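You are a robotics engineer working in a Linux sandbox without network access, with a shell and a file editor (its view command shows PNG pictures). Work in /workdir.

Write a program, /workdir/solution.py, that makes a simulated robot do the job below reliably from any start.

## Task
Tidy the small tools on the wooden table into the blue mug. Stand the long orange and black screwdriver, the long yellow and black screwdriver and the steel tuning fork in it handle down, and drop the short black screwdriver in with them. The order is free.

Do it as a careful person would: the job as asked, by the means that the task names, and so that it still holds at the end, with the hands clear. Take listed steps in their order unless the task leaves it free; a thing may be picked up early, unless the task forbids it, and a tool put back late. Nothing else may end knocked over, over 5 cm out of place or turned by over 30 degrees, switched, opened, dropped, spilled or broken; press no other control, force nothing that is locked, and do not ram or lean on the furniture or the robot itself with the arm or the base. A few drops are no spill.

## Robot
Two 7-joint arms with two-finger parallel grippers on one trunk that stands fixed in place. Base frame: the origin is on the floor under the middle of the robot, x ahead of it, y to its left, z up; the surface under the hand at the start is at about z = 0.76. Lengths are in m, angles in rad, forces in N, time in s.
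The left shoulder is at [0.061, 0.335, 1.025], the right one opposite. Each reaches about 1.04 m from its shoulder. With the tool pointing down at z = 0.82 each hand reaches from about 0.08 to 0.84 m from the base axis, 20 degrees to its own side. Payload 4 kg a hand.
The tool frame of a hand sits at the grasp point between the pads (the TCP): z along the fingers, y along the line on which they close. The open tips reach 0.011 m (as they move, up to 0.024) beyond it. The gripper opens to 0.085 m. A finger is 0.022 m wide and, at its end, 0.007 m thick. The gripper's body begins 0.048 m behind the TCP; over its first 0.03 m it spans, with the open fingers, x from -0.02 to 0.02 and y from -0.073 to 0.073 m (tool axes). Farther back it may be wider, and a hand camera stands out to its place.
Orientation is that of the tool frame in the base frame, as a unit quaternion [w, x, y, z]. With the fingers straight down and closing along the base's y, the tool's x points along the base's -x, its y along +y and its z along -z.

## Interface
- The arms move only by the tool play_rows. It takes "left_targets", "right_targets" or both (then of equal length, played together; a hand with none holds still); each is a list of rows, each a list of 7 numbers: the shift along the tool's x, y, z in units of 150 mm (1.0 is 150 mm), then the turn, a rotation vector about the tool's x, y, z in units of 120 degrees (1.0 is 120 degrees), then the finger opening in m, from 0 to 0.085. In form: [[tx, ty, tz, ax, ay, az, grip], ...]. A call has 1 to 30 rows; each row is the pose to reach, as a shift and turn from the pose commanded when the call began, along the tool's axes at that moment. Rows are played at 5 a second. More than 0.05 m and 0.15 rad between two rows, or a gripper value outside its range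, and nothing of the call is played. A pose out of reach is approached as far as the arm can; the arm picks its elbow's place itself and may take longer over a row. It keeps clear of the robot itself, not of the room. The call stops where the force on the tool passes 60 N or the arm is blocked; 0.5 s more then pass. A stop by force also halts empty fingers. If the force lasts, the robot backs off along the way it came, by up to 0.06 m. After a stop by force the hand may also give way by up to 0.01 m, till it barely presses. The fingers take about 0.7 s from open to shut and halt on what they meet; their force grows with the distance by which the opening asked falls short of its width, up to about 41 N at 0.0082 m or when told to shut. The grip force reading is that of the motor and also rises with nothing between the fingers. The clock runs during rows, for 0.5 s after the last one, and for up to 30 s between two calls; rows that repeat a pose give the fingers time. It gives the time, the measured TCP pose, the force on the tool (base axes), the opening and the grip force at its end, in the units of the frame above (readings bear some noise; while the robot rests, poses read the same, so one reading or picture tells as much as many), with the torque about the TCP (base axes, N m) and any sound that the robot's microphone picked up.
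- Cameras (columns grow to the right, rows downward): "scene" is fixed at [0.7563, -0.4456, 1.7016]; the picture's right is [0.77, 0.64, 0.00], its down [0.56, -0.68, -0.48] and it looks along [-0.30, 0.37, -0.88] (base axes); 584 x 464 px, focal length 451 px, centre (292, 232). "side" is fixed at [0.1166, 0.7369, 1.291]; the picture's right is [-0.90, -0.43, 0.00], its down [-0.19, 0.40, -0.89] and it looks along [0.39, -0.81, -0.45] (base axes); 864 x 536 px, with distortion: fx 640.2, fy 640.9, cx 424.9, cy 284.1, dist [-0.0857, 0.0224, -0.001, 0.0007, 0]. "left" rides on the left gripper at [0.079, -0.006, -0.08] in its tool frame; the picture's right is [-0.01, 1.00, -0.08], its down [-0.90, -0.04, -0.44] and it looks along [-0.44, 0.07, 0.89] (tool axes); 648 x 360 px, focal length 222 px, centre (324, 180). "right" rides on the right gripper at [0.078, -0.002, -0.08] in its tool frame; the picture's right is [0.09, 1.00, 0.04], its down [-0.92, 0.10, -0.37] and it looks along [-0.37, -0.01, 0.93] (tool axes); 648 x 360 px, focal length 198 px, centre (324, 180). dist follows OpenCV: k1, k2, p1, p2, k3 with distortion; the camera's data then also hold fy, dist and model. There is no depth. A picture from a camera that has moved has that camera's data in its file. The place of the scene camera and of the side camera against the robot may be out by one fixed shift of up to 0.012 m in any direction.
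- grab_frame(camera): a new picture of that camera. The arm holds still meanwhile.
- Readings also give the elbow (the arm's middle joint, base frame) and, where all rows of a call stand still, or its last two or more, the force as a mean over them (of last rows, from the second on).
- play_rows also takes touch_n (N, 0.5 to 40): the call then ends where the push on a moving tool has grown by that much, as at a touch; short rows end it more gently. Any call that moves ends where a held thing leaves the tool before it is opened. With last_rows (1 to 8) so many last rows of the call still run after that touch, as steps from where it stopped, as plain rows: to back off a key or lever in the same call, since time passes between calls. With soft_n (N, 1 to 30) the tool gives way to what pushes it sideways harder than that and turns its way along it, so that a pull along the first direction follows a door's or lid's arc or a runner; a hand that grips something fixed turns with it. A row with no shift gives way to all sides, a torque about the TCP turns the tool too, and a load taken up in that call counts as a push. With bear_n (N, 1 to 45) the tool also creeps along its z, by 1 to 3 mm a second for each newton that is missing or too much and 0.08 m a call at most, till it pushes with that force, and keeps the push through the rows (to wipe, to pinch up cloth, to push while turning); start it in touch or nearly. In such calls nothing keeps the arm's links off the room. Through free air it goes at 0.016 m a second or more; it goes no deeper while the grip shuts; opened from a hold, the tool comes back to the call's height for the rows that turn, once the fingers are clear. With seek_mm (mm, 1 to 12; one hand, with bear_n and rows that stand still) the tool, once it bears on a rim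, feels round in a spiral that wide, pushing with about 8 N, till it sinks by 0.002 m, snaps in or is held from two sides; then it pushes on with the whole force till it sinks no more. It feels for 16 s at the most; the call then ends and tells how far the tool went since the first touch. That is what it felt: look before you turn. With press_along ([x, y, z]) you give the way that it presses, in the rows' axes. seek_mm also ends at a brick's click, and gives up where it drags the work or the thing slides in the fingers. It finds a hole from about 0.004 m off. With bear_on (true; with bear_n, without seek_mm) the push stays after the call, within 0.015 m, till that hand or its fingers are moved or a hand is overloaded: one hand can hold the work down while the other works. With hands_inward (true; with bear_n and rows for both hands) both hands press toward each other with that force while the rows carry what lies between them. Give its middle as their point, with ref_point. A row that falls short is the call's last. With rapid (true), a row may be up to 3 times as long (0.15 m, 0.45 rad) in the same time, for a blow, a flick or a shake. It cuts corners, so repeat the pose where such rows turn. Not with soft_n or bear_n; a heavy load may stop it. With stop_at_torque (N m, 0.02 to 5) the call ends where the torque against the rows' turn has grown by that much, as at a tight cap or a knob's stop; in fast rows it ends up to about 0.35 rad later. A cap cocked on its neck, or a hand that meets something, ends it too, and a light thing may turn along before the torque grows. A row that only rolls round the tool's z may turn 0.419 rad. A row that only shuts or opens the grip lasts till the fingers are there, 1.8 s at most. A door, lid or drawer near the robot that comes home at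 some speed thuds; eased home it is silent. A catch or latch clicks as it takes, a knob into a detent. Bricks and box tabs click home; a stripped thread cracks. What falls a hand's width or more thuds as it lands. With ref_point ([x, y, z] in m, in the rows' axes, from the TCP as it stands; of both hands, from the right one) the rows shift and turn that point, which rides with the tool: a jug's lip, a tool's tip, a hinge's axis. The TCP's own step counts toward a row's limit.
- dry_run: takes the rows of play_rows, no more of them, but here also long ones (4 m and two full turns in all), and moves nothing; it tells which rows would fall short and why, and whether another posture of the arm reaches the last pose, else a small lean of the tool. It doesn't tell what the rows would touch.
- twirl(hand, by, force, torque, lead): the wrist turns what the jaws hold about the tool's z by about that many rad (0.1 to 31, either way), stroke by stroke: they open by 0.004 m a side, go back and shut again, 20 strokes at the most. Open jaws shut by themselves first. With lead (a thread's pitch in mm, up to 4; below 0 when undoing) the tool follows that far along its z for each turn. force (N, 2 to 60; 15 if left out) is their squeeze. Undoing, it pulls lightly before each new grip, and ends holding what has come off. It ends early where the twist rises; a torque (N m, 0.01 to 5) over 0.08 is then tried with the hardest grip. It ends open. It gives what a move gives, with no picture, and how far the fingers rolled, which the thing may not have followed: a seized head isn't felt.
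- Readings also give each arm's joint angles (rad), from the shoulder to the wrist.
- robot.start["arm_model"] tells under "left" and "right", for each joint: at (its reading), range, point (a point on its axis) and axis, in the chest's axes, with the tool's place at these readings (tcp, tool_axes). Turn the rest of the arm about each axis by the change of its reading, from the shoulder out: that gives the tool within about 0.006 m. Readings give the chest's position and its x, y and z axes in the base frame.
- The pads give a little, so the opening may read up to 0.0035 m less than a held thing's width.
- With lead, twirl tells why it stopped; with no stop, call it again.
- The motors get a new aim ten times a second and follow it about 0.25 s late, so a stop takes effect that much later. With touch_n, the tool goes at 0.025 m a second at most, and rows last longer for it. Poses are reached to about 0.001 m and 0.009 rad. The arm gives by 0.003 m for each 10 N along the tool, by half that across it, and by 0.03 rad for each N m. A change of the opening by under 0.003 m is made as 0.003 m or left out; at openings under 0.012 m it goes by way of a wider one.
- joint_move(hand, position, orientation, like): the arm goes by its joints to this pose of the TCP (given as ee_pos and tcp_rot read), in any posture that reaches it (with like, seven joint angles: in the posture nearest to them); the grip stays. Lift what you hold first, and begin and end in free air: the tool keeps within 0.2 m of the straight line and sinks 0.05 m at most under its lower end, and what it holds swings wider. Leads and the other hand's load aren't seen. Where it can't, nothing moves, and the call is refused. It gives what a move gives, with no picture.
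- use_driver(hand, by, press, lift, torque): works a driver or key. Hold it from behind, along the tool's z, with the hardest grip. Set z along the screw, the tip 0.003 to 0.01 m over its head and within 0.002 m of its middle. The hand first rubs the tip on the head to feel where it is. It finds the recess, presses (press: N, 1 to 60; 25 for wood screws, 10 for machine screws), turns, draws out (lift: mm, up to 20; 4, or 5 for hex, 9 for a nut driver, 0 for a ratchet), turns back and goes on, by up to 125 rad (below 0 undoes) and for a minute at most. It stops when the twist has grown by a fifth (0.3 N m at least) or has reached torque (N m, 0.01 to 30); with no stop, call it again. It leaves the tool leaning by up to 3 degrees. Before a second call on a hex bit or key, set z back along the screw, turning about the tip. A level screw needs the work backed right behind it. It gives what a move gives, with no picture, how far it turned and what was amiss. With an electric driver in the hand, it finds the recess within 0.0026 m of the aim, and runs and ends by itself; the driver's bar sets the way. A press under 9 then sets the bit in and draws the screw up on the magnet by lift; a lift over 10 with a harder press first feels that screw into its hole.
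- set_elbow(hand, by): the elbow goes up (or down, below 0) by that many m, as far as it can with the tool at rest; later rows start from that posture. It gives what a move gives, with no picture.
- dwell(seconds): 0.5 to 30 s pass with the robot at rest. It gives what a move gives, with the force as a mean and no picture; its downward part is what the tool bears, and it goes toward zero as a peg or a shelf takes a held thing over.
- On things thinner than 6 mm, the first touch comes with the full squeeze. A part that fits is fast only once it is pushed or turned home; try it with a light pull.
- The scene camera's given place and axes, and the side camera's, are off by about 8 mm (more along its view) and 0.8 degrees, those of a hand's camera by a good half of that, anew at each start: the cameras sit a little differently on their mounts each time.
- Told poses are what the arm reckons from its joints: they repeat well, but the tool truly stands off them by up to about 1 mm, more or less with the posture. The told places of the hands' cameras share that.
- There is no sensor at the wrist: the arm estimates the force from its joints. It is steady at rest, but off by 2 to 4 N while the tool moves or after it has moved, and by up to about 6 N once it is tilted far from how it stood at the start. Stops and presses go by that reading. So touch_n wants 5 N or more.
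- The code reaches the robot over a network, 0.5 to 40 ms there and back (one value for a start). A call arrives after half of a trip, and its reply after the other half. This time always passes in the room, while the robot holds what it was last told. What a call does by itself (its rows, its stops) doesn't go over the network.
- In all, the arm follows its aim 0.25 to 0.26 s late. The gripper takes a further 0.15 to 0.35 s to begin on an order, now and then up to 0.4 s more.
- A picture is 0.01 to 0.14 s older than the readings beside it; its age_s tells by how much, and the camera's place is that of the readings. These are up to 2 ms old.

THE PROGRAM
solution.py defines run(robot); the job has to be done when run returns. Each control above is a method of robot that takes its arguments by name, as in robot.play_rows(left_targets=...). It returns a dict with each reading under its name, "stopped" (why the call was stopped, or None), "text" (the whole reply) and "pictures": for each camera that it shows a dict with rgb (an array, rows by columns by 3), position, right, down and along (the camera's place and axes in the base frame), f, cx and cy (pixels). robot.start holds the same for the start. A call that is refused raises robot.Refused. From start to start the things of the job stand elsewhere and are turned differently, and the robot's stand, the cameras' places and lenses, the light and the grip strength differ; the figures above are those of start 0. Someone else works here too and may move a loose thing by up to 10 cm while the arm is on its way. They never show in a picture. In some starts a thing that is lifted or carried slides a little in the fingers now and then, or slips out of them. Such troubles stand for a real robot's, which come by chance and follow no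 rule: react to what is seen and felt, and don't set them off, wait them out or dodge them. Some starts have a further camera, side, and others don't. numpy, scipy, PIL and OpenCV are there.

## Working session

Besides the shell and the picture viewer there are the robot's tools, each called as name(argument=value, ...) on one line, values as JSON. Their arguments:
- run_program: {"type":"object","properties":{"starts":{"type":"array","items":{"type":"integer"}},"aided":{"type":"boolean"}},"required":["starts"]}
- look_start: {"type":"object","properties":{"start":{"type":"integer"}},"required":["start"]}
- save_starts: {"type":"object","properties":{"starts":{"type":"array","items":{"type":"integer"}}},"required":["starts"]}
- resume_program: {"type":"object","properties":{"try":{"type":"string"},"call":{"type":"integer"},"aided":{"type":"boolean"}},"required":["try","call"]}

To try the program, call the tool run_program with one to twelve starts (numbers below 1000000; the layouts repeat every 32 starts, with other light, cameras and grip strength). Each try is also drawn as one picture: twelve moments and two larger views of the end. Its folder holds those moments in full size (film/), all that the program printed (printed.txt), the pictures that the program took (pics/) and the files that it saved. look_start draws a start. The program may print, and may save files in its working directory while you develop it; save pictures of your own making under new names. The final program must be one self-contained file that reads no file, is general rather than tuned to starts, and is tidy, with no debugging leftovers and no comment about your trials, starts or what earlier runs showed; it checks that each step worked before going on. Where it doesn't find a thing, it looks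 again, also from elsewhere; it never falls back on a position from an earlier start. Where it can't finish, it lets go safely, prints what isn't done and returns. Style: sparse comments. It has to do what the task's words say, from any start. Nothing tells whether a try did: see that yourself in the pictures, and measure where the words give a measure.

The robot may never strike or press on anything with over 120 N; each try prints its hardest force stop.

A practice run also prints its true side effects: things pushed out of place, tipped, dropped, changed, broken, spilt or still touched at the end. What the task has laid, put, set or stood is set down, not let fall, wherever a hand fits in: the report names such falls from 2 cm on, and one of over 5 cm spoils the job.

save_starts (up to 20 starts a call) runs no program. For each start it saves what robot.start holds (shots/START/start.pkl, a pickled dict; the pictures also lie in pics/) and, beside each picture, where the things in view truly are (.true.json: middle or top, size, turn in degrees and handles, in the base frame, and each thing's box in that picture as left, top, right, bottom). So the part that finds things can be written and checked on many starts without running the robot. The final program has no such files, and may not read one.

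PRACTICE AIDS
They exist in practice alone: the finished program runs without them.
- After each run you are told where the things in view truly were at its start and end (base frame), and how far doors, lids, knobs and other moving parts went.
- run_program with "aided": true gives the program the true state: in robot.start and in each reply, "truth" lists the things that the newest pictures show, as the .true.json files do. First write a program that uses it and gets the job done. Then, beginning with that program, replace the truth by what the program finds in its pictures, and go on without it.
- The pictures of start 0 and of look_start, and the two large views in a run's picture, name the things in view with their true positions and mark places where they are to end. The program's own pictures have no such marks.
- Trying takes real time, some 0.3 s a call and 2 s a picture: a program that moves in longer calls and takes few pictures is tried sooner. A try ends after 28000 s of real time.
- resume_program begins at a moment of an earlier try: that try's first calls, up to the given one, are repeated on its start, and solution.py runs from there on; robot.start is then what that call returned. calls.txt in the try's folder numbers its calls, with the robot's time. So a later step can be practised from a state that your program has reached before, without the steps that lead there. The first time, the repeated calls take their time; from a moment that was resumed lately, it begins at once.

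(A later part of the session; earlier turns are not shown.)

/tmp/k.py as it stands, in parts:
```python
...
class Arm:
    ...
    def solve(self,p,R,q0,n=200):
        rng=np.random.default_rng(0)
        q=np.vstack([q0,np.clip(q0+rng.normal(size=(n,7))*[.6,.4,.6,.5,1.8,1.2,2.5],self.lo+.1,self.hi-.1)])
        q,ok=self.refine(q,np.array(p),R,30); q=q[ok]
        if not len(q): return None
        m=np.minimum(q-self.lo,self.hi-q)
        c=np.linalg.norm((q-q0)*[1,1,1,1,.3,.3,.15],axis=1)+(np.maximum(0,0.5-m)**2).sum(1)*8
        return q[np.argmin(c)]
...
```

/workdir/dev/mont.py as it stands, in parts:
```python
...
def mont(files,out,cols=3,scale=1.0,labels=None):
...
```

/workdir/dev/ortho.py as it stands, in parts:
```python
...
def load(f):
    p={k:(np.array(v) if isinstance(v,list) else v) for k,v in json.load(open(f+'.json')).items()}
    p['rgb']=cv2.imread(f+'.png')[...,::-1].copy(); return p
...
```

```bash
cd /workdir && cat dev/base.py dev/kin.py dev/survey.py
```

```text
import numpy as np, cv2, pickle, time
from scipy.spatial.transform import Rotation as Rot
def unit(v):
    v=np.asarray(v,float); return v/np.linalg.norm(v)
def qmat(q): return Rot.from_quat([q[1],q[2],q[3],q[0]]).as_matrix()
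def mquat(R):
    q=Rot.from_matrix(R).as_quat(); return [float(q[3]),float(q[0]),float(q[1]),float(q[2])]
def rv(v): return Rot.from_rotvec(v).as_matrix()
def frame(z,x):
    z=unit(z); x=unit(np.asarray(x,float)-z*np.dot(x,z)); return np.column_stack([x,np.cross(z,x),z])
Z=np.array([0,0,1.])
DOWN=frame(-Z,[-1,0,0])
def hdir(deg): return np.array([np.cos(np.radians(deg)),np.sin(np.radians(deg)),0])
class Bot:
    def __init__(s,robot):
        s.r=robot; s.last=robot.start; s.T={}; s.shots=[]
        s.cmd={h:(np.array(s.last[h+'_ee_pos']),qmat(s.last[h+'_tcp_rot'])) for h in('left','right')}
        s.grip={h:min(0.085,s.last[h+'_width']) for h in s.cmd}
        s.note(robot.start)
    def note(s,o):
        if 'left_ee_pos' in o: s.last=o
        t=o.get('truth')
        if t:
            for x in (t['things'] if isinstance(t,dict) else t): s.T[x['name']]=x
        return o
    def pose(s,h): return np.array(s.last[h+'_ee_pos']),qmat(s.last[h+'_tcp_rot'])
    def move(s,h,p=None,R=None,g=None,v=0.04,w=0.13,hold=0,**kw):
        p0,R0=s.cmd[h]
        p=p0 if p is None else np.array(p,float); R=R0 if R is None else R
        if g is not None: s.grip[h]=g
        r=Rot.from_matrix(R0.T@R).as_rotvec()
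        n=max(1,int(np.ceil(max(np.linalg.norm(p-p0)/v,np.linalg.norm(r)/w))))
        P=[(p0+(p-p0)*k/n,R0@rv(r*k/n)) for k in range(1,n+1)]+[(p,R)]*hold
        for i in range(0,len(P),30):
            pc,Rc=s.cmd[h]
            rows=[[*map(float,Rc.T@(a-pc)/0.15),*map(float,Rot.from_matrix(Rc.T@b).as_rotvec()/np.radians(120)),float(s.grip[h])] for a,b in P[i:i+30]]
            o=s.note(s.r.play_rows(**{h+'_targets':rows},**kw))
            s.cmd[h]=P[i:i+30][-1]
            if o['stopped']:
                print('STOP',o['stopped'][:75]); s.cmd[h]=s.pose(h); break
        e=np.linalg.norm(s.pose(h)[0]-s.cmd[h][0])
        if e>0.003: print('off by',round(e,4)); s.cmd[h]=s.pose(h)
        return o
    def jmove(s,h,p,R,like=None):
        kw={} if like is None else dict(like=[float(x) for x in like])
        o=s.note(s.r.joint_move(hand=h,position=[float(x) for x in p],orientation=mquat(R),**kw))
        s.cmd[h]=(np.array(p,float),R)
        if o['stopped']: print('JSTOP',o['stopped']); s.cmd[h]=s.pose(h)
        return o
    def shot(s,c,tag=''):
        o=s.note(s.r.grab_frame(camera=c))
        s.shots.append(dict(tag=tag,cam=c,pic=o['pictures'][c],pose={h:s.pose(h) for h in s.cmd},width={h:s.last[h+'_width'] for h in s.cmd},truth=dict(s.T)))
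        return o
    def save(s): pickle.dump(s.shots,open('shots.pkl','wb'))
def turns(axis, angle):
    """Rotation matrices about one fixed axis for an array of angles."""
    x, y, z = axis
    K = np.array([[0, -z, y], [z, 0, -x], [-y, x, 0.]])
    a = np.asarray(angle, float)[..., None, None]
    return np.eye(3) + np.sin(a) * K + (1 - np.cos(a)) * (K @ K)

def wrap(a):
    return (a + np.pi) % (2 * np.pi) - np.pi

class Arm:
    def __init__(self, model, chest):
        self.lo, self.hi = np.array(model['range']).T
        self.axis = np.array([unit(a) for a in model['axis']])
        self.point = np.array(model['point']) + chest
        self.tcp = np.array(model['tcp']) + chest
        self.tool = Rot.from_matrix(np.array(model['tool_axes']).T).as_matrix()
        p, R, pts, axes = self.fk(-np.array(model['at'])[None])
        self.tcp, self.tool, self.point, self.axis = p[0], R[0], pts[0], axes[0]

    def fk(self, q):
        n = len(q)
        R, t = np.tile(np.eye(3), (n, 1, 1)), np.zeros((n, 3))
        pts, axes = np.empty((n, 7, 3)), np.empty((n, 7, 3))
        for j in range(7):
            pts[:, j] = R @ self.point[j] + t
            axes[:, j] = R @ self.axis[j]
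            R = R @ turns(self.axis[j], q[:, j])
            t = pts[:, j] - R @ self.point[j]
        return R @ self.tcp + t, R @ self.tool, pts, axes

    def refine(self, q, p, R, steps=6):
        q = np.array(q, float)
        for k in range(steps + 1):
            pc, Rc, pts, axes = self.fk(q)
            e = np.hstack([p - pc, 0.3 * Rot.from_matrix(R @ Rc.transpose(0, 2, 1)).as_rotvec()])
            if k == steps:
                break
            J = np.concatenate([np.cross(axes, pc[:, None] - pts), 0.3 * axes], 2)
            dq = (J @ np.linalg.solve(J.transpose(0, 2, 1) @ J + 1e-4 * np.eye(6), e[..., None]))[..., 0]
            dq *= np.minimum(1, 0.4 / (np.abs(dq).max(1, keepdims=True) + 1e-9))
            q = np.clip(q + dq, self.lo + 0.05, self.hi - 0.05)
        return q, np.linalg.norm(e, axis=1) < 1e-3
    def solve(self,p,R,q0,n=200):
        rng=np.random.default_rng(0)
        q=np.vstack([q0,np.clip(q0+rng.normal(size=(n,7))*[.6,.4,.6,.5,1.8,1.2,2.5],self.lo+.1,self.hi-.1)])
        q,ok=self.refine(q,np.array(p),R,30); q=q[ok]
        if not len(q): return None
        m=np.minimum(q-self.lo,self.hi-q)
        c=np.linalg.norm((q-q0)*[1,1,1,1,.3,.3,.15],axis=1)+(np.maximum(0,0.5-m)**2).sum(1)*8
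        return q[np.argmin(c)]
SURVEY=[((0.33,0.22,1.08),(0.37,0.16),25),((0.42,0.19,1.11),(0.48,0.32),95),((0.61,0.2,1.08),(0.63,0.17),170),((0.53,0.38,1.06),(0.50,0.08),245),((0.56,0.2,1.17),(0.40,0.15),185)]
def mount(start,h):
    p=start['pictures'][h]; R=qmat(start[h+'_tcp_rot'])
    return R.T@(p['position']-np.array(start[h+'_ee_pos'])),R.T@Rot.from_matrix(np.column_stack([p['right'],p['down'],p['along']])).as_matrix()
def spose(start,h,k):
    sg=1 if h=='left' else -1
    c,t,yaw=SURVEY[k]; c=np.array(c)*[1,sg,1]; t=np.array([t[0],t[1]*sg,0.76])
    o,M=mount(start,h)
    Rc=frame(t-c,hdir(90+sg*yaw)); R=Rc@M.T
    return c-R@o,R
```

```bash
cd /workdir && cat dev/ba_test.py dev/ortho.py dev/base2.py dev/base3.py dev/mont.py
```

```text
import sys,glob,pickle,time,numpy as np,cv2
from scipy.spatial.transform import Rotation as Rot
from scipy.optimize import least_squares
np.set_printoptions(precision=2,suppress=True,linewidth=200)
def loadrun(d):
    st=pickle.load(open(d+'/start.pkl','rb')); S=pickle.load(open(d+'/shots.pkl','rb'))
    return st,[(c,p) for c,p in st['pictures'].items()]+[(s['cam'],s['pic']) for s in S],S[-1]['truth']
def feats(p):
    g=cv2.cvtColor(p['rgb'],cv2.COLOR_RGB2GRAY); g=(255*(g/255.)**0.7).astype(np.uint8)
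    k,d=cv2.SIFT_create(1500,3,0.015,10,1.6,enable_precise_upscale=True).detectAndCompute(g,None)
    uv=np.array([x.pt for x in k])+0.5
    K=np.array([[p['f'],0,p['cx']],[0,p.get('fy',p['f']),p['cy']],[0,0,1]])
    n=cv2.undistortPoints(uv[:,None],K,p.get('dist'))[:,0]
    r=np.c_[n,np.ones(len(n))]; r/=np.linalg.norm(r,axis=1)[:,None]
    d=np.sqrt(d/d.sum(1,keepdims=True))
    return r,d,np.array([x.size for x in k])
def axes(p): return Rot.from_matrix(np.column_stack([p['right'],p['down'],p['along']])).as_matrix()
def gap(c1,d1,c2,d2):
    n=np.cross(d1,d2); nn=np.linalg.norm(n,axis=-1)+1e-9; b=c2-c1
    t1=(np.cross(b,d2)*n).sum(-1)/nn**2; t2=(np.cross(b,d1)*n).sum(-1)/nn**2
    return (b*n).sum(-1)/nn,t1,t2
def calib(V,sub=None):
    F=[feats(p) for c,p in V]; R=np.array([axes(p) for c,p in V]); C=np.array([p['position'] for c,p in V])
    names=sorted({c for c,p in V}); ci=np.array([names.index(c) for c,p in V]); M=[]
    for i in range(len(V)):
        for j in range(i):
            if np.linalg.norm(C[i]-C[j])<0.05: continue
            s=F[i][1]@F[j][1].T; b=s.argmax(1); a=np.arange(len(b)); top=np.partition(s,-2,1)[:,-2:]
            ok=(s.argmax(0)[b]==a)&((1-top[:,1])<0.75*(1-top[:,0])); a,b=a[ok],b[ok]
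            g,t1,t2=gap(C[i],F[i][0][a]@R[i].T,C[j],F[j][0][b]@R[j].T)
            ok=(np.abs(g)<0.012+0.015*(t1+t2))&(np.minimum(t1,t2)>0.16)&(np.maximum(t1,t2)<2.5)
            sg=np.hypot(t1/V[i][1]['f']*(0.2+0.04*F[i][2][a]),t2/V[j][1]['f']*(0.2+0.04*F[j][2][b]))
            M+=[(i,j,*F[i][0][x],*F[j][0][y],s_) for x,y,s_ in zip(a[ok],b[ok],sg[ok])]
    M0=np.array(M); out=[]
    for half in (None,0,1):
        M=M0 if half is None else M0[(np.floor(M0[:,2]*20)+np.floor(M0[:,3]*20))%2==half]
        I,J=M[:,0].astype(int),M[:,1].astype(int)
        pr=np.array([[.004]*3+[.008]*3 if n in('left','right') else [.012]*3+[.015]*3 for n in names])
        def res(x):
            x=x.reshape(-1,6)*pr; Rc=R@Rot.from_rotvec(x[ci,3:]).as_matrix(); Cc=C+np.einsum('nij,nj->ni',R,x[ci,:3])
            return gap(Cc[I],np.einsum('nij,nj->ni',Rc[I],M[:,2:5]),Cc[J],np.einsum('nij,nj->ni',Rc[J],M[:,5:8]))[0]/M[:,8]
        x=np.zeros(pr.size)
        for sc in (8,4,2,1.5,1.5,1.5,1.5,1.5):
            r=res(x); Jm=np.array([(res(x+1e-3*e)-r)/1e-3 for e in np.eye(len(x))]).T
            w=1/(1+(r/sc)**2)**1.5
            H=Jm.T@(Jm*w[:,None])+np.eye(len(x)); x=x-np.linalg.solve(H,Jm.T@(w*r)+x)
        out.append(x.reshape(-1,6)*pr*1000)
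        if half is None: print(len(M),(np.abs(r)<2).sum(),np.median(np.abs(r)).round(2),[int(((ci[I]==k)|(ci[J]==k))[np.abs(r)<2].sum()) for k in range(len(names))]); sd=np.sqrt(np.diag(np.linalg.inv(H))).reshape(-1,6)*pr*1000
    print(np.hstack([out[0],sd,(out[1]-out[2])/2]).round(1))
if __name__=='__main__':
  for n in (1,5,12,16):
    st,V,T=loadrun(f'runs/016_start{n}'); t=time.time(); calib(V); print(time.time()-t)
import json,cv2,numpy as np
def load(f):
    p={k:(np.array(v) if isinstance(v,list) else v) for k,v in json.load(open(f+'.json')).items()}
    p['rgb']=cv2.imread(f+'.png')[...,::-1].copy(); return p
def proj(p,X):
    d=X-p['position']; z=d@p['along']
    return np.stack([p['cx']+p['f']*(d@p['right'])/z,p['cy']+p['f']*(d@p['down'])/z],-1)-0.5
def ortho(p,c,yaw,L,W,res):
    a=np.array([np.cos(np.radians(yaw)),np.sin(np.radians(yaw)),0]);b=np.array([a[1],-a[0],0])
    u,v=np.meshgrid(np.arange(-L/2,L/2,res),np.arange(-W/2,W/2,res))
    X=np.array(c)+u[...,None]*a+v[...,None]*b
    m=proj(p,X).astype(np.float32)
    im=cv2.remap(p['rgb'][...,::-1],m[...,0],m[...,1],cv2.INTER_CUBIC)
    im=(255*(im/255.)**0.7).astype(np.uint8)
    s=int(round(0.01/res))
    im[::s,::4]=(0,255,0); im[::4,::s]=(0,255,0)
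    return im
def setup(robot):
    b=Bot(robot)
    b.arm={h:Arm(AM[h],np.array([0,0,1.0248])) for h in('left','right')}
    np.set_printoptions(precision=4,suppress=True)
    return b
def Q(b,h): return np.array(b.last[h+'_joint angles'])
def goq(b,h,q,step=0.6):
    q0=Q(b,h); n=int(np.ceil(np.abs((q-q0)*[1,1,1,1,.7,.7,.3]).max()/step))
    qs=q0+(q-q0)*np.arange(1,n+1)[:,None]/n
    P,R,_,_=b.arm[h].fk(qs)
    for k in range(n):
        t0=b.last['t'];w=time.time()
        b.jmove(h,P[k],R[k],qs[k])
        if VERB: print('jm',P[k],np.abs(Q(b,h)-qs[k]).max().round(3),b.pose(h)[0]-P[k],round(b.last['t']-t0,2),round(time.time()-w,2))
def go(b,h,p,R,step=0.6):
    q=b.arm[h].solve(p,R,Q(b,h))
    goq(b,h,q,step)
VERB=False
NAMES=dict(A='cross screwdriver',B='flat screwdriver',S='stubby screwdriver',F='tuning fork')
def ext(g): return -0.033+np.sqrt(0.057**2-(g/2-0.0055)**2)
def line(b,k):
    t=b.T[NAMES[k]]; c=np.array(t['centre'])
    if t['tilt']<8 and c[2]<b.z0+0.02: a=hdir(t['yaw'])
    elif 'handles' in t: a=unit(c-np.array(t['handles'][0]))
    else: a=Z
    return c-a*dict(A=.204,B=.214,S=.095,F=.122)[k]/2,a
def mug(b):
    t=b.T['mug']; c=np.array(t['centre'])-0.019*hdir(t['yaw']); c[2]=t['foot_top_z'][0]; return c
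def rep(b,msg,h=None):
    m=mug(b); out=[msg,'mug',(m*1000).round(),b.T['mug']['tilt']]
    if h: out+=['F',b.last[h+'_contact_force']]
    for k in NAMES:
        p,a=line(b,k)
        if np.linalg.norm((p-m)[:2])<0.08:
            if k=='F': out+=['|F',((b.T[NAMES[k]]['centre']-m)*1000).round(),b.T[NAMES[k]]['tilt'],b.T[NAMES[k]]['yaw']]
            else: out+=['|'+k,((p+a*0.016-m)*1000).round(),((p+a*0.09-m)*1000).round(),round(np.degrees(np.arccos(a[2])))]
    print(*out)
def inhand(b,h,k):
    p,R=b.pose(h); q,a=line(b,k); return R.T@(q-p),R.T@a
def pick(b,h,k,s,tau,flip=1,g=0.04,w=0.005,up=1,roll=0):
    p,a=line(b,k); t=np.radians(tau)
    R=frame(-(np.cos(t)*Z+np.sin(t)*a*up),flip*a*up)
    G=p+a*s
    zt=b.z0+0.0003+ext(w)*np.cos(t)+0.011*np.sin(t)
    P=G-R[:,2]*(zt-G[2])/np.cos(t)
    if roll: R=rv(a*np.radians(roll))@R; P=G-R[:,2]*0.021
    go(b,h,P+Z*0.1-R[:,2]*0.1,R); b.move(h,P-R[:,2]*0.1,g=g); b.move(h,P+Z*0.02,R,g=g); b.move(h,P,v=0.01)
    if np.linalg.norm(line(b,k)[0]-p)>0.005:
        print('moved',line(b,k)); b.move(h,P+Z*0.1); return pick(b,h,k,s,tau,flip,g,w,up,roll)
    b.hold=(R.T@(p-P),R.T@a)
    b.move(h,g=0.0); print('grip',b.last[h+'_width'],b.last[h+'_finger_force'],b.hold)
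    b.move(h,P-R[:,2]*0.1); b.move(h,P-R[:,2]*0.1+Z*0.17); print(inhand(b,h,k))
def held_pose(b,pt,axis,az,s=0.016):
    o,a=b.hold
    Ft=frame(a,[0,0,1]); Fw=frame(axis,hdir(az)); R=Fw@Ft.T
    return np.array(pt)-R@(o+a*s),R
def letgo(b,h,g1,g2):
    b.move(h,g=g1); rep(b,'open',h)
    b.move(h,g=g2)
    b.move(h,b.cmd[h][0]-b.cmd[h][1][:,2]*0.06,v=0.01)
    b.move(h,b.cmd[h][0]-b.cmd[h][1][:,2]*0.02+Z*0.14); rep(b,'back',h)
def lower(b,h,c,z0,z1,ax,az):
    b.move(h,*held_pose(b,c+Z*z0,ax,az),v=0.02)
    b.move(h,*held_pose(b,c+Z*z1,ax,az),v=0.005,touch_n=5); rep(b,'low',h)
import sys,cv2,numpy as np
def mont(files,out,cols=3,scale=1.0,labels=None):
    ims=[cv2.imread(f) if isinstance(f,str) else f for f in files]
    ims=[cv2.resize(i,None,fx=scale,fy=scale,interpolation=cv2.INTER_AREA if scale<1 else cv2.INTER_CUBIC) for i in ims]
    h=max(i.shape[0] for i in ims);w=max(i.shape[1] for i in ims)
    rows=(len(ims)+cols-1)//cols
    M=np.zeros((rows*h,cols*w,3),np.uint8)
    for k,i in enumerate(ims):
        i=i.copy()
        l=labels[k] if labels else (files[k][-30:] if isinstance(files[k],str) else str(k))
        cv2.putText(i,l,(3,14),0,0.45,(0,255,0),1)
        M[k//cols*h:k//cols*h+i.shape[0],k%cols*w:k%cols*w+i.shape[1]]=i
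    cv2.imwrite(out,M)
if __name__=='__main__':
    mont(sys.argv[4:],sys.argv[1],int(sys.argv[2]),float(sys.argv[3]))
```

```bash
cd /workdir && ls runs/016_start5 runs/016_start5/pics && python3 dev/mont.py /tmp/m.png 3 0.9 runs/016_start5/pics/*.png
```

```text
runs/016_start5:
calls.txt
film
film.png
pics
printed.txt
shots.pkl
solution.py
start.pkl

runs/016_start5/pics:
000_left.json
000_left.png
000_right.json
000_right.png
000_scene.json
000_scene.png
000_side.json
000_side.png
002_left.json
002_left.png
003_right.json
003_right.png
004_scene.json
004_scene.png
005_side.json
005_side.png
007_left.json
007_left.png
008_right.json
008_right.png
011_left.json
011_left.png
012_right.json
012_right.png
014_left.json
014_left.png
015_right.json
015_right.png
018_left.json
018_left.png
019_right.json
019_right.png
```

View /tmp/m.png

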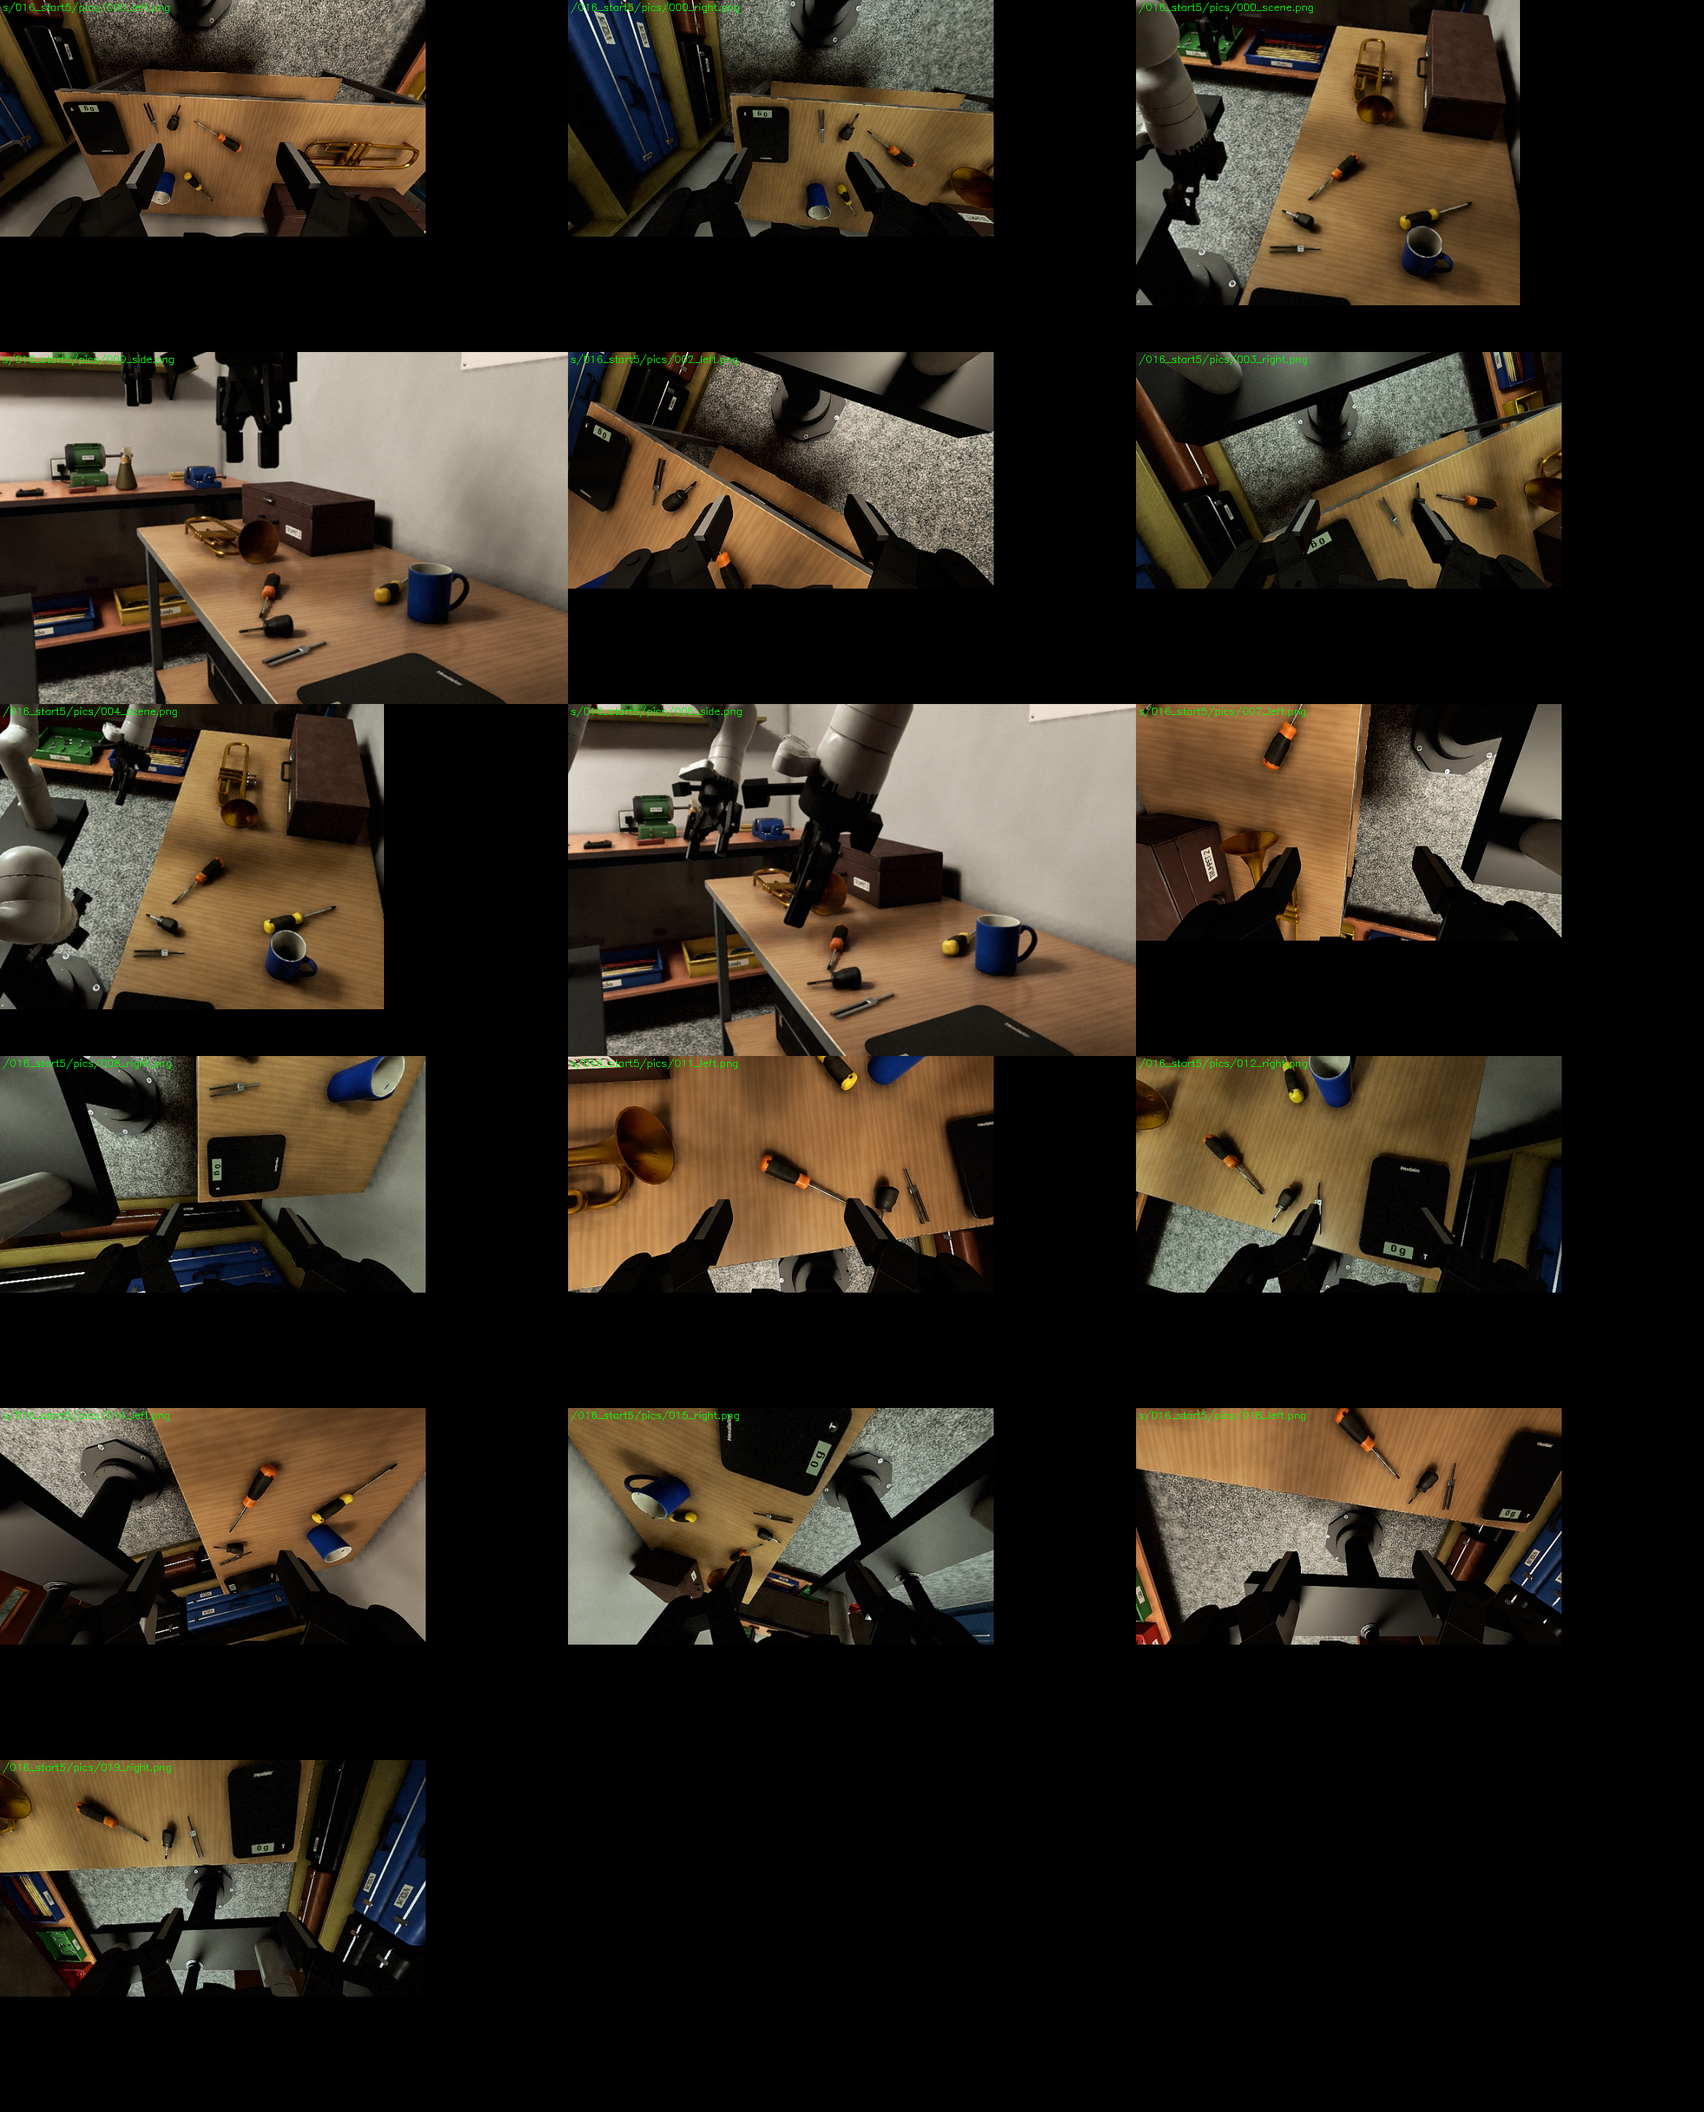

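View /workdir/start0/pics/000_scene.png

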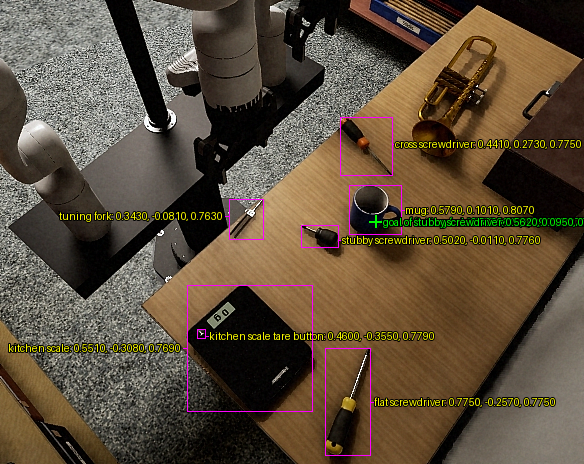

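```bash
cd /workdir && python3 - <<'E'
import pickle,json,glob,numpy as np
np.set_printoptions(precision=3,suppress=True,linewidth=200)
for n in range(20):
    st=pickle.load(open(f'shots/{n}/start.pkl','rb'))
    T={}
    for f in glob.glob(f'shots/{n}/pics/*.true.json'):
        t=json.load(open(f))
        for x in (t['things'] if isinstance(t,dict) else t): T[x['name']]=x
    s=' '.join(f"{k[:4]}({T[k]['centre'][0]:.2f},{T[k]['centre'][1]:.2f},{T[k]['yaw']:.0f})" for k in ['mug','tuning fork','cross screwdriver','flat screwdriver','stubby screwdriver'] if k in T)
    print(n,s,[(c[:2],p['rgb'].shape[1],round(p['f']),'D' if 'dist' in p else '') for c,p in st['pictures'].items() if c!='side'],st['pictures']['scene']['position'])
print(st['pictures']['scene'].keys()); print(st['arm_model']['left'].keys())
E
python3 dev/mont.py /tmp/m.png 3 0.8 $(ls runs/005_start0/pics/*left.png runs/005_start0/pics/*right.png | grep -v 000_ | head -6)
```

```text
0 mug(0.58,0.10,21) tuni(0.34,-0.08,-85) cros(0.44,0.27,-16) flat(0.78,-0.26,106) stub(0.50,-0.01,-169) [('sc', 584, 451, ''), ('ri', 648, 198, ''), ('le', 648, 222, '')] [ 0.756 -0.446  1.702]
1 mug(0.71,0.15,141) tuni(0.40,0.04,-162) cros(0.52,0.13,-160) flat(0.83,-0.10,66) stub(0.36,-0.06,-16) [('sc', 584, 590, ''), ('ri', 648, 192, ''), ('le', 648, 221, '')] [ 0.216 -0.605  1.51 ]
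2 mug(0.83,-0.04,-135) tuni(0.59,0.04,168) cros(0.49,0.16,41) flat(0.72,-0.15,170) stub(0.53,-0.14,100) [('sc', 584, 511, ''), ('ri', 648, 193, ''), ('le', 648, 203, '')] [0.657 0.665 1.419]
3 mug(0.57,0.10,-10) tuni(0.28,0.18,126) cros(0.37,0.06,-17) flat(0.74,-0.17,-43) stub(0.36,-0.10,106) [('sc', 584, 637, ''), ('ri', 648, 236, ''), ('le', 648, 213, '')] [0.366 0.833 1.862]
4 mug(0.64,-0.04,45) tuni(0.33,-0.03,141) cros(0.43,0.15,5) flat(0.68,-0.19,166) stub(0.34,-0.16,169) [('sc', 584, 553, ''), ('ri', 648, 222, ''), ('le', 648, 224, '')] [ 0.422 -0.726  1.47 ]
5 mug(0.84,-0.11,-28) tuni(0.53,-0.11,-171) cros(0.60,0.12,-125) flat(0.88,0.04,29) stub(0.52,-0.03,156) [('sc', 584, 585, ''), ('ri', 648, 203, ''), ('le', 648, 239, '')] [ 0.652 -0.575  1.594]
6 mug(0.57,0.19,90) tuni(0.36,-0.03,-127) cros(0.31,0.16,-45) flat(0.67,-0.16,-163) stub(0.49,-0.14,102) [('sc', 584, 541, ''), ('ri', 648, 211, ''), ('le', 648, 218, '')] [ 0.798 -0.61   1.41 ]
7 mug(0.72,0.03,142) tuni(0.22,0.02,-95) cros(0.53,0.15,152) flat(0.49,0.04,165) stub(0.22,-0.24,73) [('sc', 584, 516, ''), ('ri', 648, 234, ''), ('le', 648, 210, '')] [0.621 0.707 1.395]
8 mug(0.79,0.15,45) tuni(0.37,0.02,-8) cros(0.47,0.23,29) flat(0.79,-0.18,95) stub(0.52,-0.07,146) [('sc', 584, 547, ''), ('ri', 648, 200, ''), ('le', 648, 229, '')] [0.664 0.738 1.431]
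9 mug(0.52,0.10,156) tuni(0.42,0.24,47) cros(0.61,0.28,-142) flat(0.75,-0.25,64) stub(0.48,-0.02,-171) [('sc', 584, 463, ''), ('ri', 648, 199, ''), ('le', 648, 225, '')] [ 0.788 -0.627  1.516]
10 mug(0.70,0.05,56) tuni(0.28,-0.08,-37) cros(0.40,0.16,7) flat(0.81,-0.08,88) stub(0.31,0.02,159) [('sc', 584, 482, ''), ('ri', 648, 226, ''), ('le', 648, 218, '')] [ 0.649 -0.657  1.461]
11 mug(0.59,0.17,145) tuni(0.53,-0.03,-122) cros(0.74,0.16,-117) flat(0.73,-0.10,6) stub(0.34,-0.10,169) [('sc', 584, 637, ''), ('ri', 648, 202, ''), ('le', 648, 228, '')] [ 0.428 -0.757  1.93 ]
12 mug(0.60,-0.07,-122) tuni(0.46,-0.05,-152) cros(0.39,0.18,89) flat(0.80,-0.06,-178) stub(0.44,-0.14,-18) [('sc', 584, 552, ''), ('ri', 648, 207, ''), ('le', 648, 204, '')] [ 0.764 -0.61   1.495]
13 mug(0.64,0.05,34) tuni(0.45,-0.14,-122) cros(0.50,0.18,-172) flat(0.89,-0.21,-89) stub(0.73,-0.11,-45) [('sc', 584, 489, ''), ('ri', 648, 227, ''), ('le', 648, 202, '')] [ 0.746 -0.653  1.601]
14 mug(0.72,0.32,69) tuni(0.55,0.13,25) cros(0.28,0.28,101) flat(0.72,-0.08,12) stub(0.28,-0.07,70) [('sc', 584, 480, ''), ('ri', 648, 220, ''), ('le', 648, 195, '')] [ 0.811 -0.568  1.419]
15 mug(0.70,-0.05,-54) tuni(0.40,0.11,180) cros(0.59,0.19,122) flat(0.73,-0.22,178) stub(0.46,-0.02,-67) [('sc', 584, 611, ''), ('ri', 648, 237, ''), ('le', 648, 227, '')] [0.726 0.609 1.591]
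16 mug(0.66,0.07,66) tuni(0.48,0.09,56) cros(0.72,-0.26,-12) flat(0.48,0.27,2) stub(0.29,0.06,-78) [('sc', 584, 584, ''), ('ri', 648, 214, ''), ('le', 648, 205, '')] [0.522 0.676 1.566]
17 mug(0.61,0.05,-89) tuni(0.28,0.10,-4) cros(0.36,0.17,-180) flat(0.66,-0.18,65) stub(0.35,-0.01,-27) [('sc', 584, 525, ''), ('ri', 648, 226, ''), ('le', 648, 208, '')] [ 0.649 -0.611  1.483]
18 mug(0.75,0.12,14) tuni(0.45,-0.04,-140) cros(0.59,0.23,-23) flat(0.82,-0.21,-51) stub(0.62,-0.13,-74) [('sc', 584, 448, ''), ('ri', 648, 215, ''), ('le', 648, 234, '')] [ 0.819 -0.517  1.595]
19 mug(0.76,0.06,174) tuni(0.45,0.30,93) cros(0.62,0.27,-106) flat(0.83,-0.27,118) stub(0.44,0.12,122) [('sc', 584, 520, ''), ('ri', 648, 215, ''), ('le', 648, 234, '')] [0.529 0.77  1.453]
dict_keys(['position', 'right', 'down', 'along', 'f', 'cx', 'cy', 'age_s', 'rgb'])
dict_keys(['at', 'range', 'point', 'axis', 'slides', 'tcp', 'tool_axes'])
```

View /tmp/m.png

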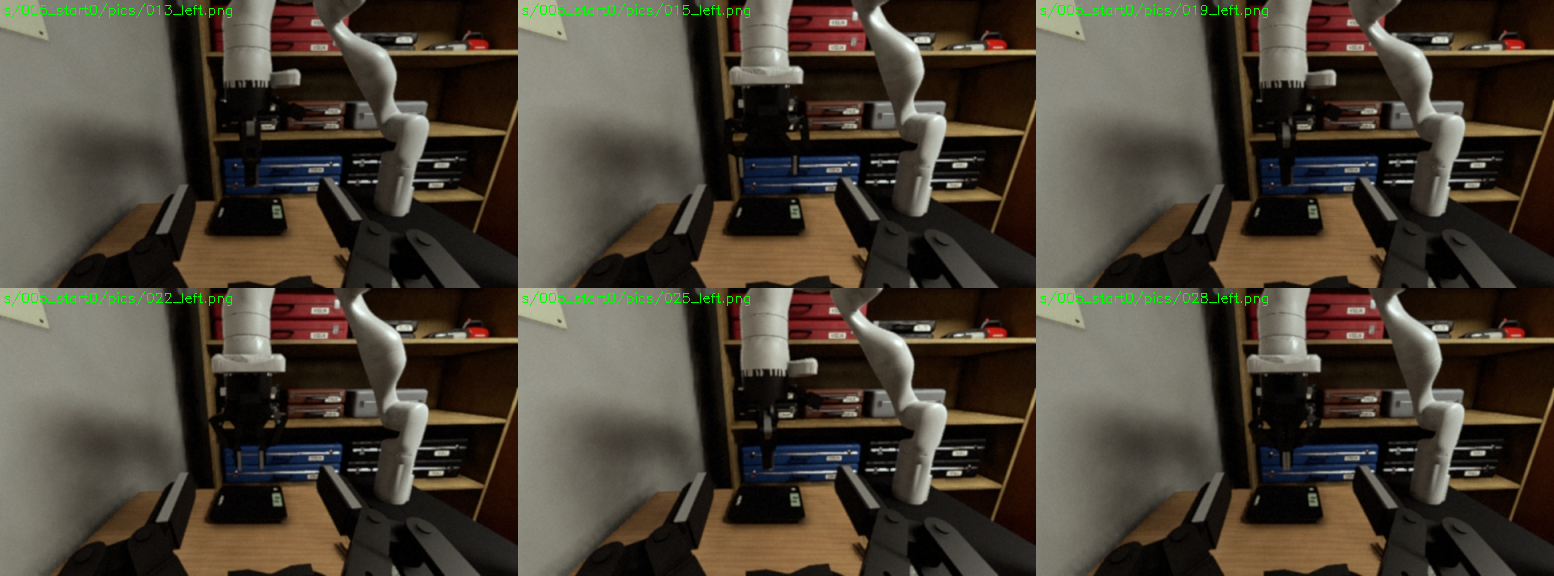

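```bash
mkdir -p /workdir/src && cd /workdir && cat > src/00_head.py <<'E'
"""Stands two long screwdrivers and a tuning fork in the blue mug and adds the short screwdriver."""
import itertools
from collections import namedtuple

import cv2
import numpy as np
from scipy import ndimage
from scipy.spatial.distance import cdist
from scipy.spatial.transform import Rotation

HANDS = ("left", "right")
OTHER = {"left": "right", "right": "left"}
SIDE = {"left": 1, "right": -1}
X, Y, Z = np.eye(3)
OPEN = 0.085
RNG = np.random.default_rng(0)
norm = np.linalg.norm
rad = np.radians


class Setback(Exception):
    """A step did not work."""


def unit(v):
    return v / (norm(v, axis=-1, keepdims=True) + 1e-12)


def dot(a, b):
    return (a * b).sum(-1)


def wrap(angle):
    return (angle + np.pi) % (2 * np.pi) - np.pi


def heading(angle):
    return np.stack([np.cos(angle), np.sin(angle), np.zeros_like(angle)], -1)


def bearing(v):
    return np.arctan2(v[..., 1], v[..., 0])


def level(v):
    return v * [1, 1, 0]


def rot(vector):
    return Rotation.from_rotvec(vector).as_matrix()


def rotvec(matrix):
    return Rotation.from_matrix(matrix).as_rotvec()


def frame(z, x):
    """Axes with the given z, and x as near to the given x as can be."""
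    z = unit(z)
    x = unit(x - z * dot(x, z)[..., None])
    return np.stack([x, np.cross(z, x), z], -1)


class Pose(namedtuple("Pose", "p R")):
    def __matmul__(self, other):
        return Pose(self.p + self.R @ other.p, self.R @ other.R)

    def __call__(self, points):
        return self.p + points @ self.R.T

    def inverse(self):
        return Pose(-self.R.T @ self.p, self.R.T)

    def shifted(self, by):
        return Pose(self.p + by, self.R)

    def steps_to(self, other, shift, turn):
        way, swing = other.p - self.p, rotvec(self.R.T @ other.R)
        n = max(1, int(np.ceil(max(norm(way) / shift, norm(swing) / turn))))
        return [Pose(self.p + way * k / n, self.R @ rot(swing * k / n)) for k in range(1, n + 1)]

    @property
    def z(self):
        return self.R[:, 2]
E
cat > src/10_arm.py <<'E'
# ---------------------------------------------------------------- the robot's shape


def fingertip(gap):
    """How far the fingertips reach beyond the TCP at this opening."""
    return np.sqrt(0.057 ** 2 - (gap / 2 - 0.0055) ** 2) - 0.033


def hand_balls(gap):
    """The hand as balls (x, y, z, radius) in the tool frame; the first PAD_BALLS are the pads."""
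    tip, half = fingertip(gap), gap / 2
    pad = [(x, half + 0.0035, tip - 0.004, 0.004) for x in (-0.007, 0, 0.007)]
    pad += [(x, half + r - 0.001, tip - back, r) for x in (-0.005, 0.005)
            for back, r in ((0.011, 0.006), (0.02, 0.007), (0.03, 0.008))]
    knuckle = 0.05 + 0.15 * gap
    links = [(x, y, z, r) for x in (-0.007, 0.007) for y, z, r in (
        (half + 0.014, tip - 0.045, 0.011), (half + 0.02, tip - 0.058, 0.013),
        ((half + 0.024 + knuckle) / 2, tip / 2 - 0.065, 0.014), (knuckle, -0.073, 0.014),
        (half / 2 + 0.01, tip / 2 - 0.064, 0.015), (0.034, -0.088, 0.018))]
    both = [(x, s * y, z, r) for part in (pad, links) for s in (1, -1) for x, y, z, r in part]
    body = [(0, 0, -0.1, 0.038), (0, 0, -0.135, 0.042), (0, 0, -0.175, 0.048), (0, 0, -0.22, 0.048),
            (0, 0, -0.265, 0.052), (0, 0, -0.31, 0.062), (0.05, 0, -0.12, 0.016), (0.08, 0, -0.099, 0.026)]
    body += [(-0.036, y, z, 0.024) for y in (-0.012, 0.012) for z in (-0.095, -0.12)]
    body += [(0.064, y, -0.158, 0.023) for y in (-0.029, 0, 0.029)]
    return np.array(both + body)


PAD_BALLS = 18


def turns(axis, angles):
    cross = np.cross(np.eye(3), axis)
    a = np.asarray(angles, float)[..., None, None]
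    return np.eye(3) + np.sin(a) * cross + (1 - np.cos(a)) * (cross @ cross)


class Arm:
    """Kinematics for many postures at once."""

    def __init__(self, model, chest):
        self.low, self.high = np.array(model["range"]).T
        self.axes = unit(np.array(model["axis"]) @ chest.R.T)
        self.points = chest(np.array(model["point"]))
        self.tool = chest @ Pose(np.array(model["tcp"]), rot(rotvec(np.array(model["tool_axes"]).T)))
        p, R, self.points, self.axes = (a[0] for a in self.forward(-np.array([model["at"]])))
        self.tool = Pose(p, R)
        self.shoulder = np.append(self.points[0, :2], self.points[1, 2])
        self.upper, self.fore, self.reach = np.diff([*self.points[1::2, 2], p[2]])

    def forward(self, q):
        R, t = np.eye(3), np.zeros((len(q), 3))
        points, axes = np.empty((2, len(q), 7, 3))
        for j in range(7):
            points[:, j], axes[:, j] = R @ self.points[j] + t, R @ self.axes[j]
            R = R @ turns(self.axes[j], q[:, j])
            t = points[:, j] - R @ self.points[j]
        return R @ self.tool.p + t, R @ self.tool.R, points, axes

    def pose(self, q):
        p, R = self.forward(q[None])[:2]
        return Pose(p[0], R[0])

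    def slack(self, q):
        return np.minimum(q - self.low, self.high - q)

    def postures(self, pose):
        """Postures that reach the pose, with the elbow all round the line from shoulder to wrist."""
        span = pose.p - self.reach * pose.z - self.shoulder
        along = (self.upper ** 2 - self.fore ** 2 + span @ span) / (2 * norm(span))
        if abs(along) >= self.upper:
            return np.empty((0, 7))
        swing, first, last = np.array(list(itertools.product(rad(range(-100, 101, 20)), (1, -1), (1, -1)))).T
        elbow = (along * Z + np.sqrt(self.upper ** 2 - along ** 2) * heading(swing)) @ frame(span, Z).T
        R, q = np.eye(3), []
        for link, sign in ((elbow, first), (span - elbow, 1), (pose.z, last)):
            d = (unit(link)[..., None, :] @ R)[:, 0]
            q += [np.arctan2(sign * d[:, 1], sign * d[:, 0]), sign * np.arccos(np.clip(d[:, 2], -1, 1))]
            R = R @ turns(Z, q[-2]) @ turns(Y, q[-1])
        q.append(wrap(bearing(pose.R[:, 0] @ R) - bearing(self.tool.R[:, 0])))
        q = np.transpose(q) * np.sign(self.axes.sum(1))
        return q[self.slack(q).min(1) > 0.12]

    def follow(self, q, pose):
        """The nearest postures that reach the pose, and which of them got there."""
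        for _ in range(4):
            p, R, points, axes = self.forward(q)
            miss = np.hstack([pose.p - p, 0.3 * rotvec(pose.R @ R.transpose(0, 2, 1))])
            J = np.concatenate([np.cross(axes, p[:, None] - points), 0.3 * axes], 2)
            step = J @ np.linalg.solve(J.transpose(0, 2, 1) @ J + 1e-4 * np.eye(6), miss[..., None])
            q = q + np.clip(step[..., 0], -0.2, 0.2)
        return q, (norm(miss, axis=1) < 0.001) & (self.slack(q).min(1) > 0.1)

    def strain(self, q):
        """How awkward each posture is: near a joint's end, or with a low elbow."""
        elbow = self.forward(q)[2][:, 3]
        return 8 * (np.maximum(0, 0.5 - self.slack(q)) ** 2).sum(1) + 3 * np.maximum(0, 1.25 - elbow[:, 2])

    def balls(self, q, hand):
        """Centres and radii of the hand's balls, followed by the ARM_BALLS of the arm."""
        p, R, points, _ = self.forward(q)
        elbow, wrist = points[:, 3, None], (p - self.reach * R[:, :, 2])[:, None]
        fore = elbow + (wrist - elbow) * np.linspace(0.8, 0, 5)[:, None]
        upper = elbow + (self.shoulder - elbow) * np.linspace(0.17, 1, 6)[:, None]
        centres = np.concatenate([p[:, None] + hand[:, :3] @ R.transpose(0, 2, 1), fore, upper], 1)
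        return centres, np.r_[hand[:, 3], [0.055] * 4, 0.07, [0.06] * 5, 0.07]


ARM_BALLS = 11
E
cat > dev/load.py <<'E'
import glob,pickle,sys,time
def source(upto='99'):
    return '\n\n'.join(open(f).read() for f in sorted(glob.glob('/workdir/src/*.py')) if f.split('/')[-1][:2]<=upto)
for _f in sorted(glob.glob('/workdir/src/*.py')): exec(compile(open(_f).read(),_f,'exec'),globals())
np.set_printoptions(precision=3,suppress=True,linewidth=200)
sys.path.insert(0,'/workdir/dev')
from mont import mont
def chest_of(st): return Pose(np.array(st['chest position']),rot(rotvec(np.array(st['chest axes']).T)))
E
python3 - <<'E'
exec(open('/workdir/dev/load.py').read())
st=pickle.load(open('/workdir/shots/0/start.pkl','rb'))
for h in HANDS:
    a=Arm(st['arm_model'][h],chest_of(st)); print(a.points,a.upper,a.fore,a.reach,a.tool)
    q=np.array(st[h+'_joint angles']); P=a.pose(q); print(P.p-st[h+'_ee_pos'])
    P=Pose(np.array([.6,0,.9]),frame(np.array([1,0,-.3]),Z))
    t=time.time();qs=a.postures(P);print(time.time()-t); p,R,_,_=a.forward(qs); print(len(qs),np.abs(p-P.p).max(),np.abs(R-P.R).max())
S=pickle.load(open('/workdir/runs/005_start0/shots.pkl','rb'))
ims=[]
for s in S:
    if s['cam']!='left': continue
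    p=s['pic']; im=cv2.resize((255*(p['rgb'][...,::-1]/255.)**.45).astype(np.uint8),None,fx=2,fy=2,interpolation=cv2.INTER_CUBIC)
    v,u=np.mgrid[:720,:1296]; r=unit(np.stack([((u+.5)/2-p['cx'])/p['f'],((v+.5)/2-p['cy'])/p['f'],u*0+1],-1))@np.array([p['right'],p['down'],p['along']])
    r=unit(r)
    m=np.zeros(u.shape,bool)
    for h in HANDS:
        B=hand_balls(s['width'][h]); C=Pose(*s['pose'][h])(B[:,:3])-p['position']
        for c,rr in zip(C,B[:,3]):
            if norm(c)>rr+.01: m|=r@c>np.sqrt(c@c-rr*rr)
    cv2.drawContours(im,cv2.findContours(m.astype(np.uint8),cv2.RETR_LIST,cv2.CHAIN_APPROX_NONE)[0],-1,(0,255,0),1)
    ims.append(im[:,200:1100])
mont(ims[:2]+ims[4:6],'/tmp/m.png',2,0.9)
E
```

```text
[[0.06  0.33  0.896]
 [0.06  0.335 1.025]
 [0.06  0.342 1.235]
 [0.06  0.335 1.446]
 [0.06  0.329 1.654]
 [0.06  0.329 1.76 ]
 [0.06  0.329 1.927]] 0.4207915873886545 0.3143110511573275 0.30950000646388953 Pose(p=array([0.06 , 0.329, 2.069]), R=array([[-1.,  0.,  0.],
       [-0., -1., -0.],
       [ 0., -0.,  1.]]))
[ 0.  0. -0.]
0.0005319118499755859
32 0.020747549420576994 0.0008592140533481853
[[ 0.06  -0.33   0.896]
 [ 0.06  -0.335  1.025]
 [ 0.06  -0.342  1.235]
 [ 0.06  -0.335  1.446]
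 [ 0.06  -0.329  1.654]
 [ 0.06  -0.329  1.76 ]
 [ 0.06  -0.329  1.927]] 0.42074886690439817 0.31435452407701114 0.309500206839892 Pose(p=array([ 0.06 , -0.329,  2.069]), R=array([[-1.,  0., -0.],
       [-0., -1., -0.],
       [-0., -0.,  1.]]))
[-0.     0.001  0.   ]
0.0004107952117919922
32 0.021118550210793674 0.0009288945443572129
```

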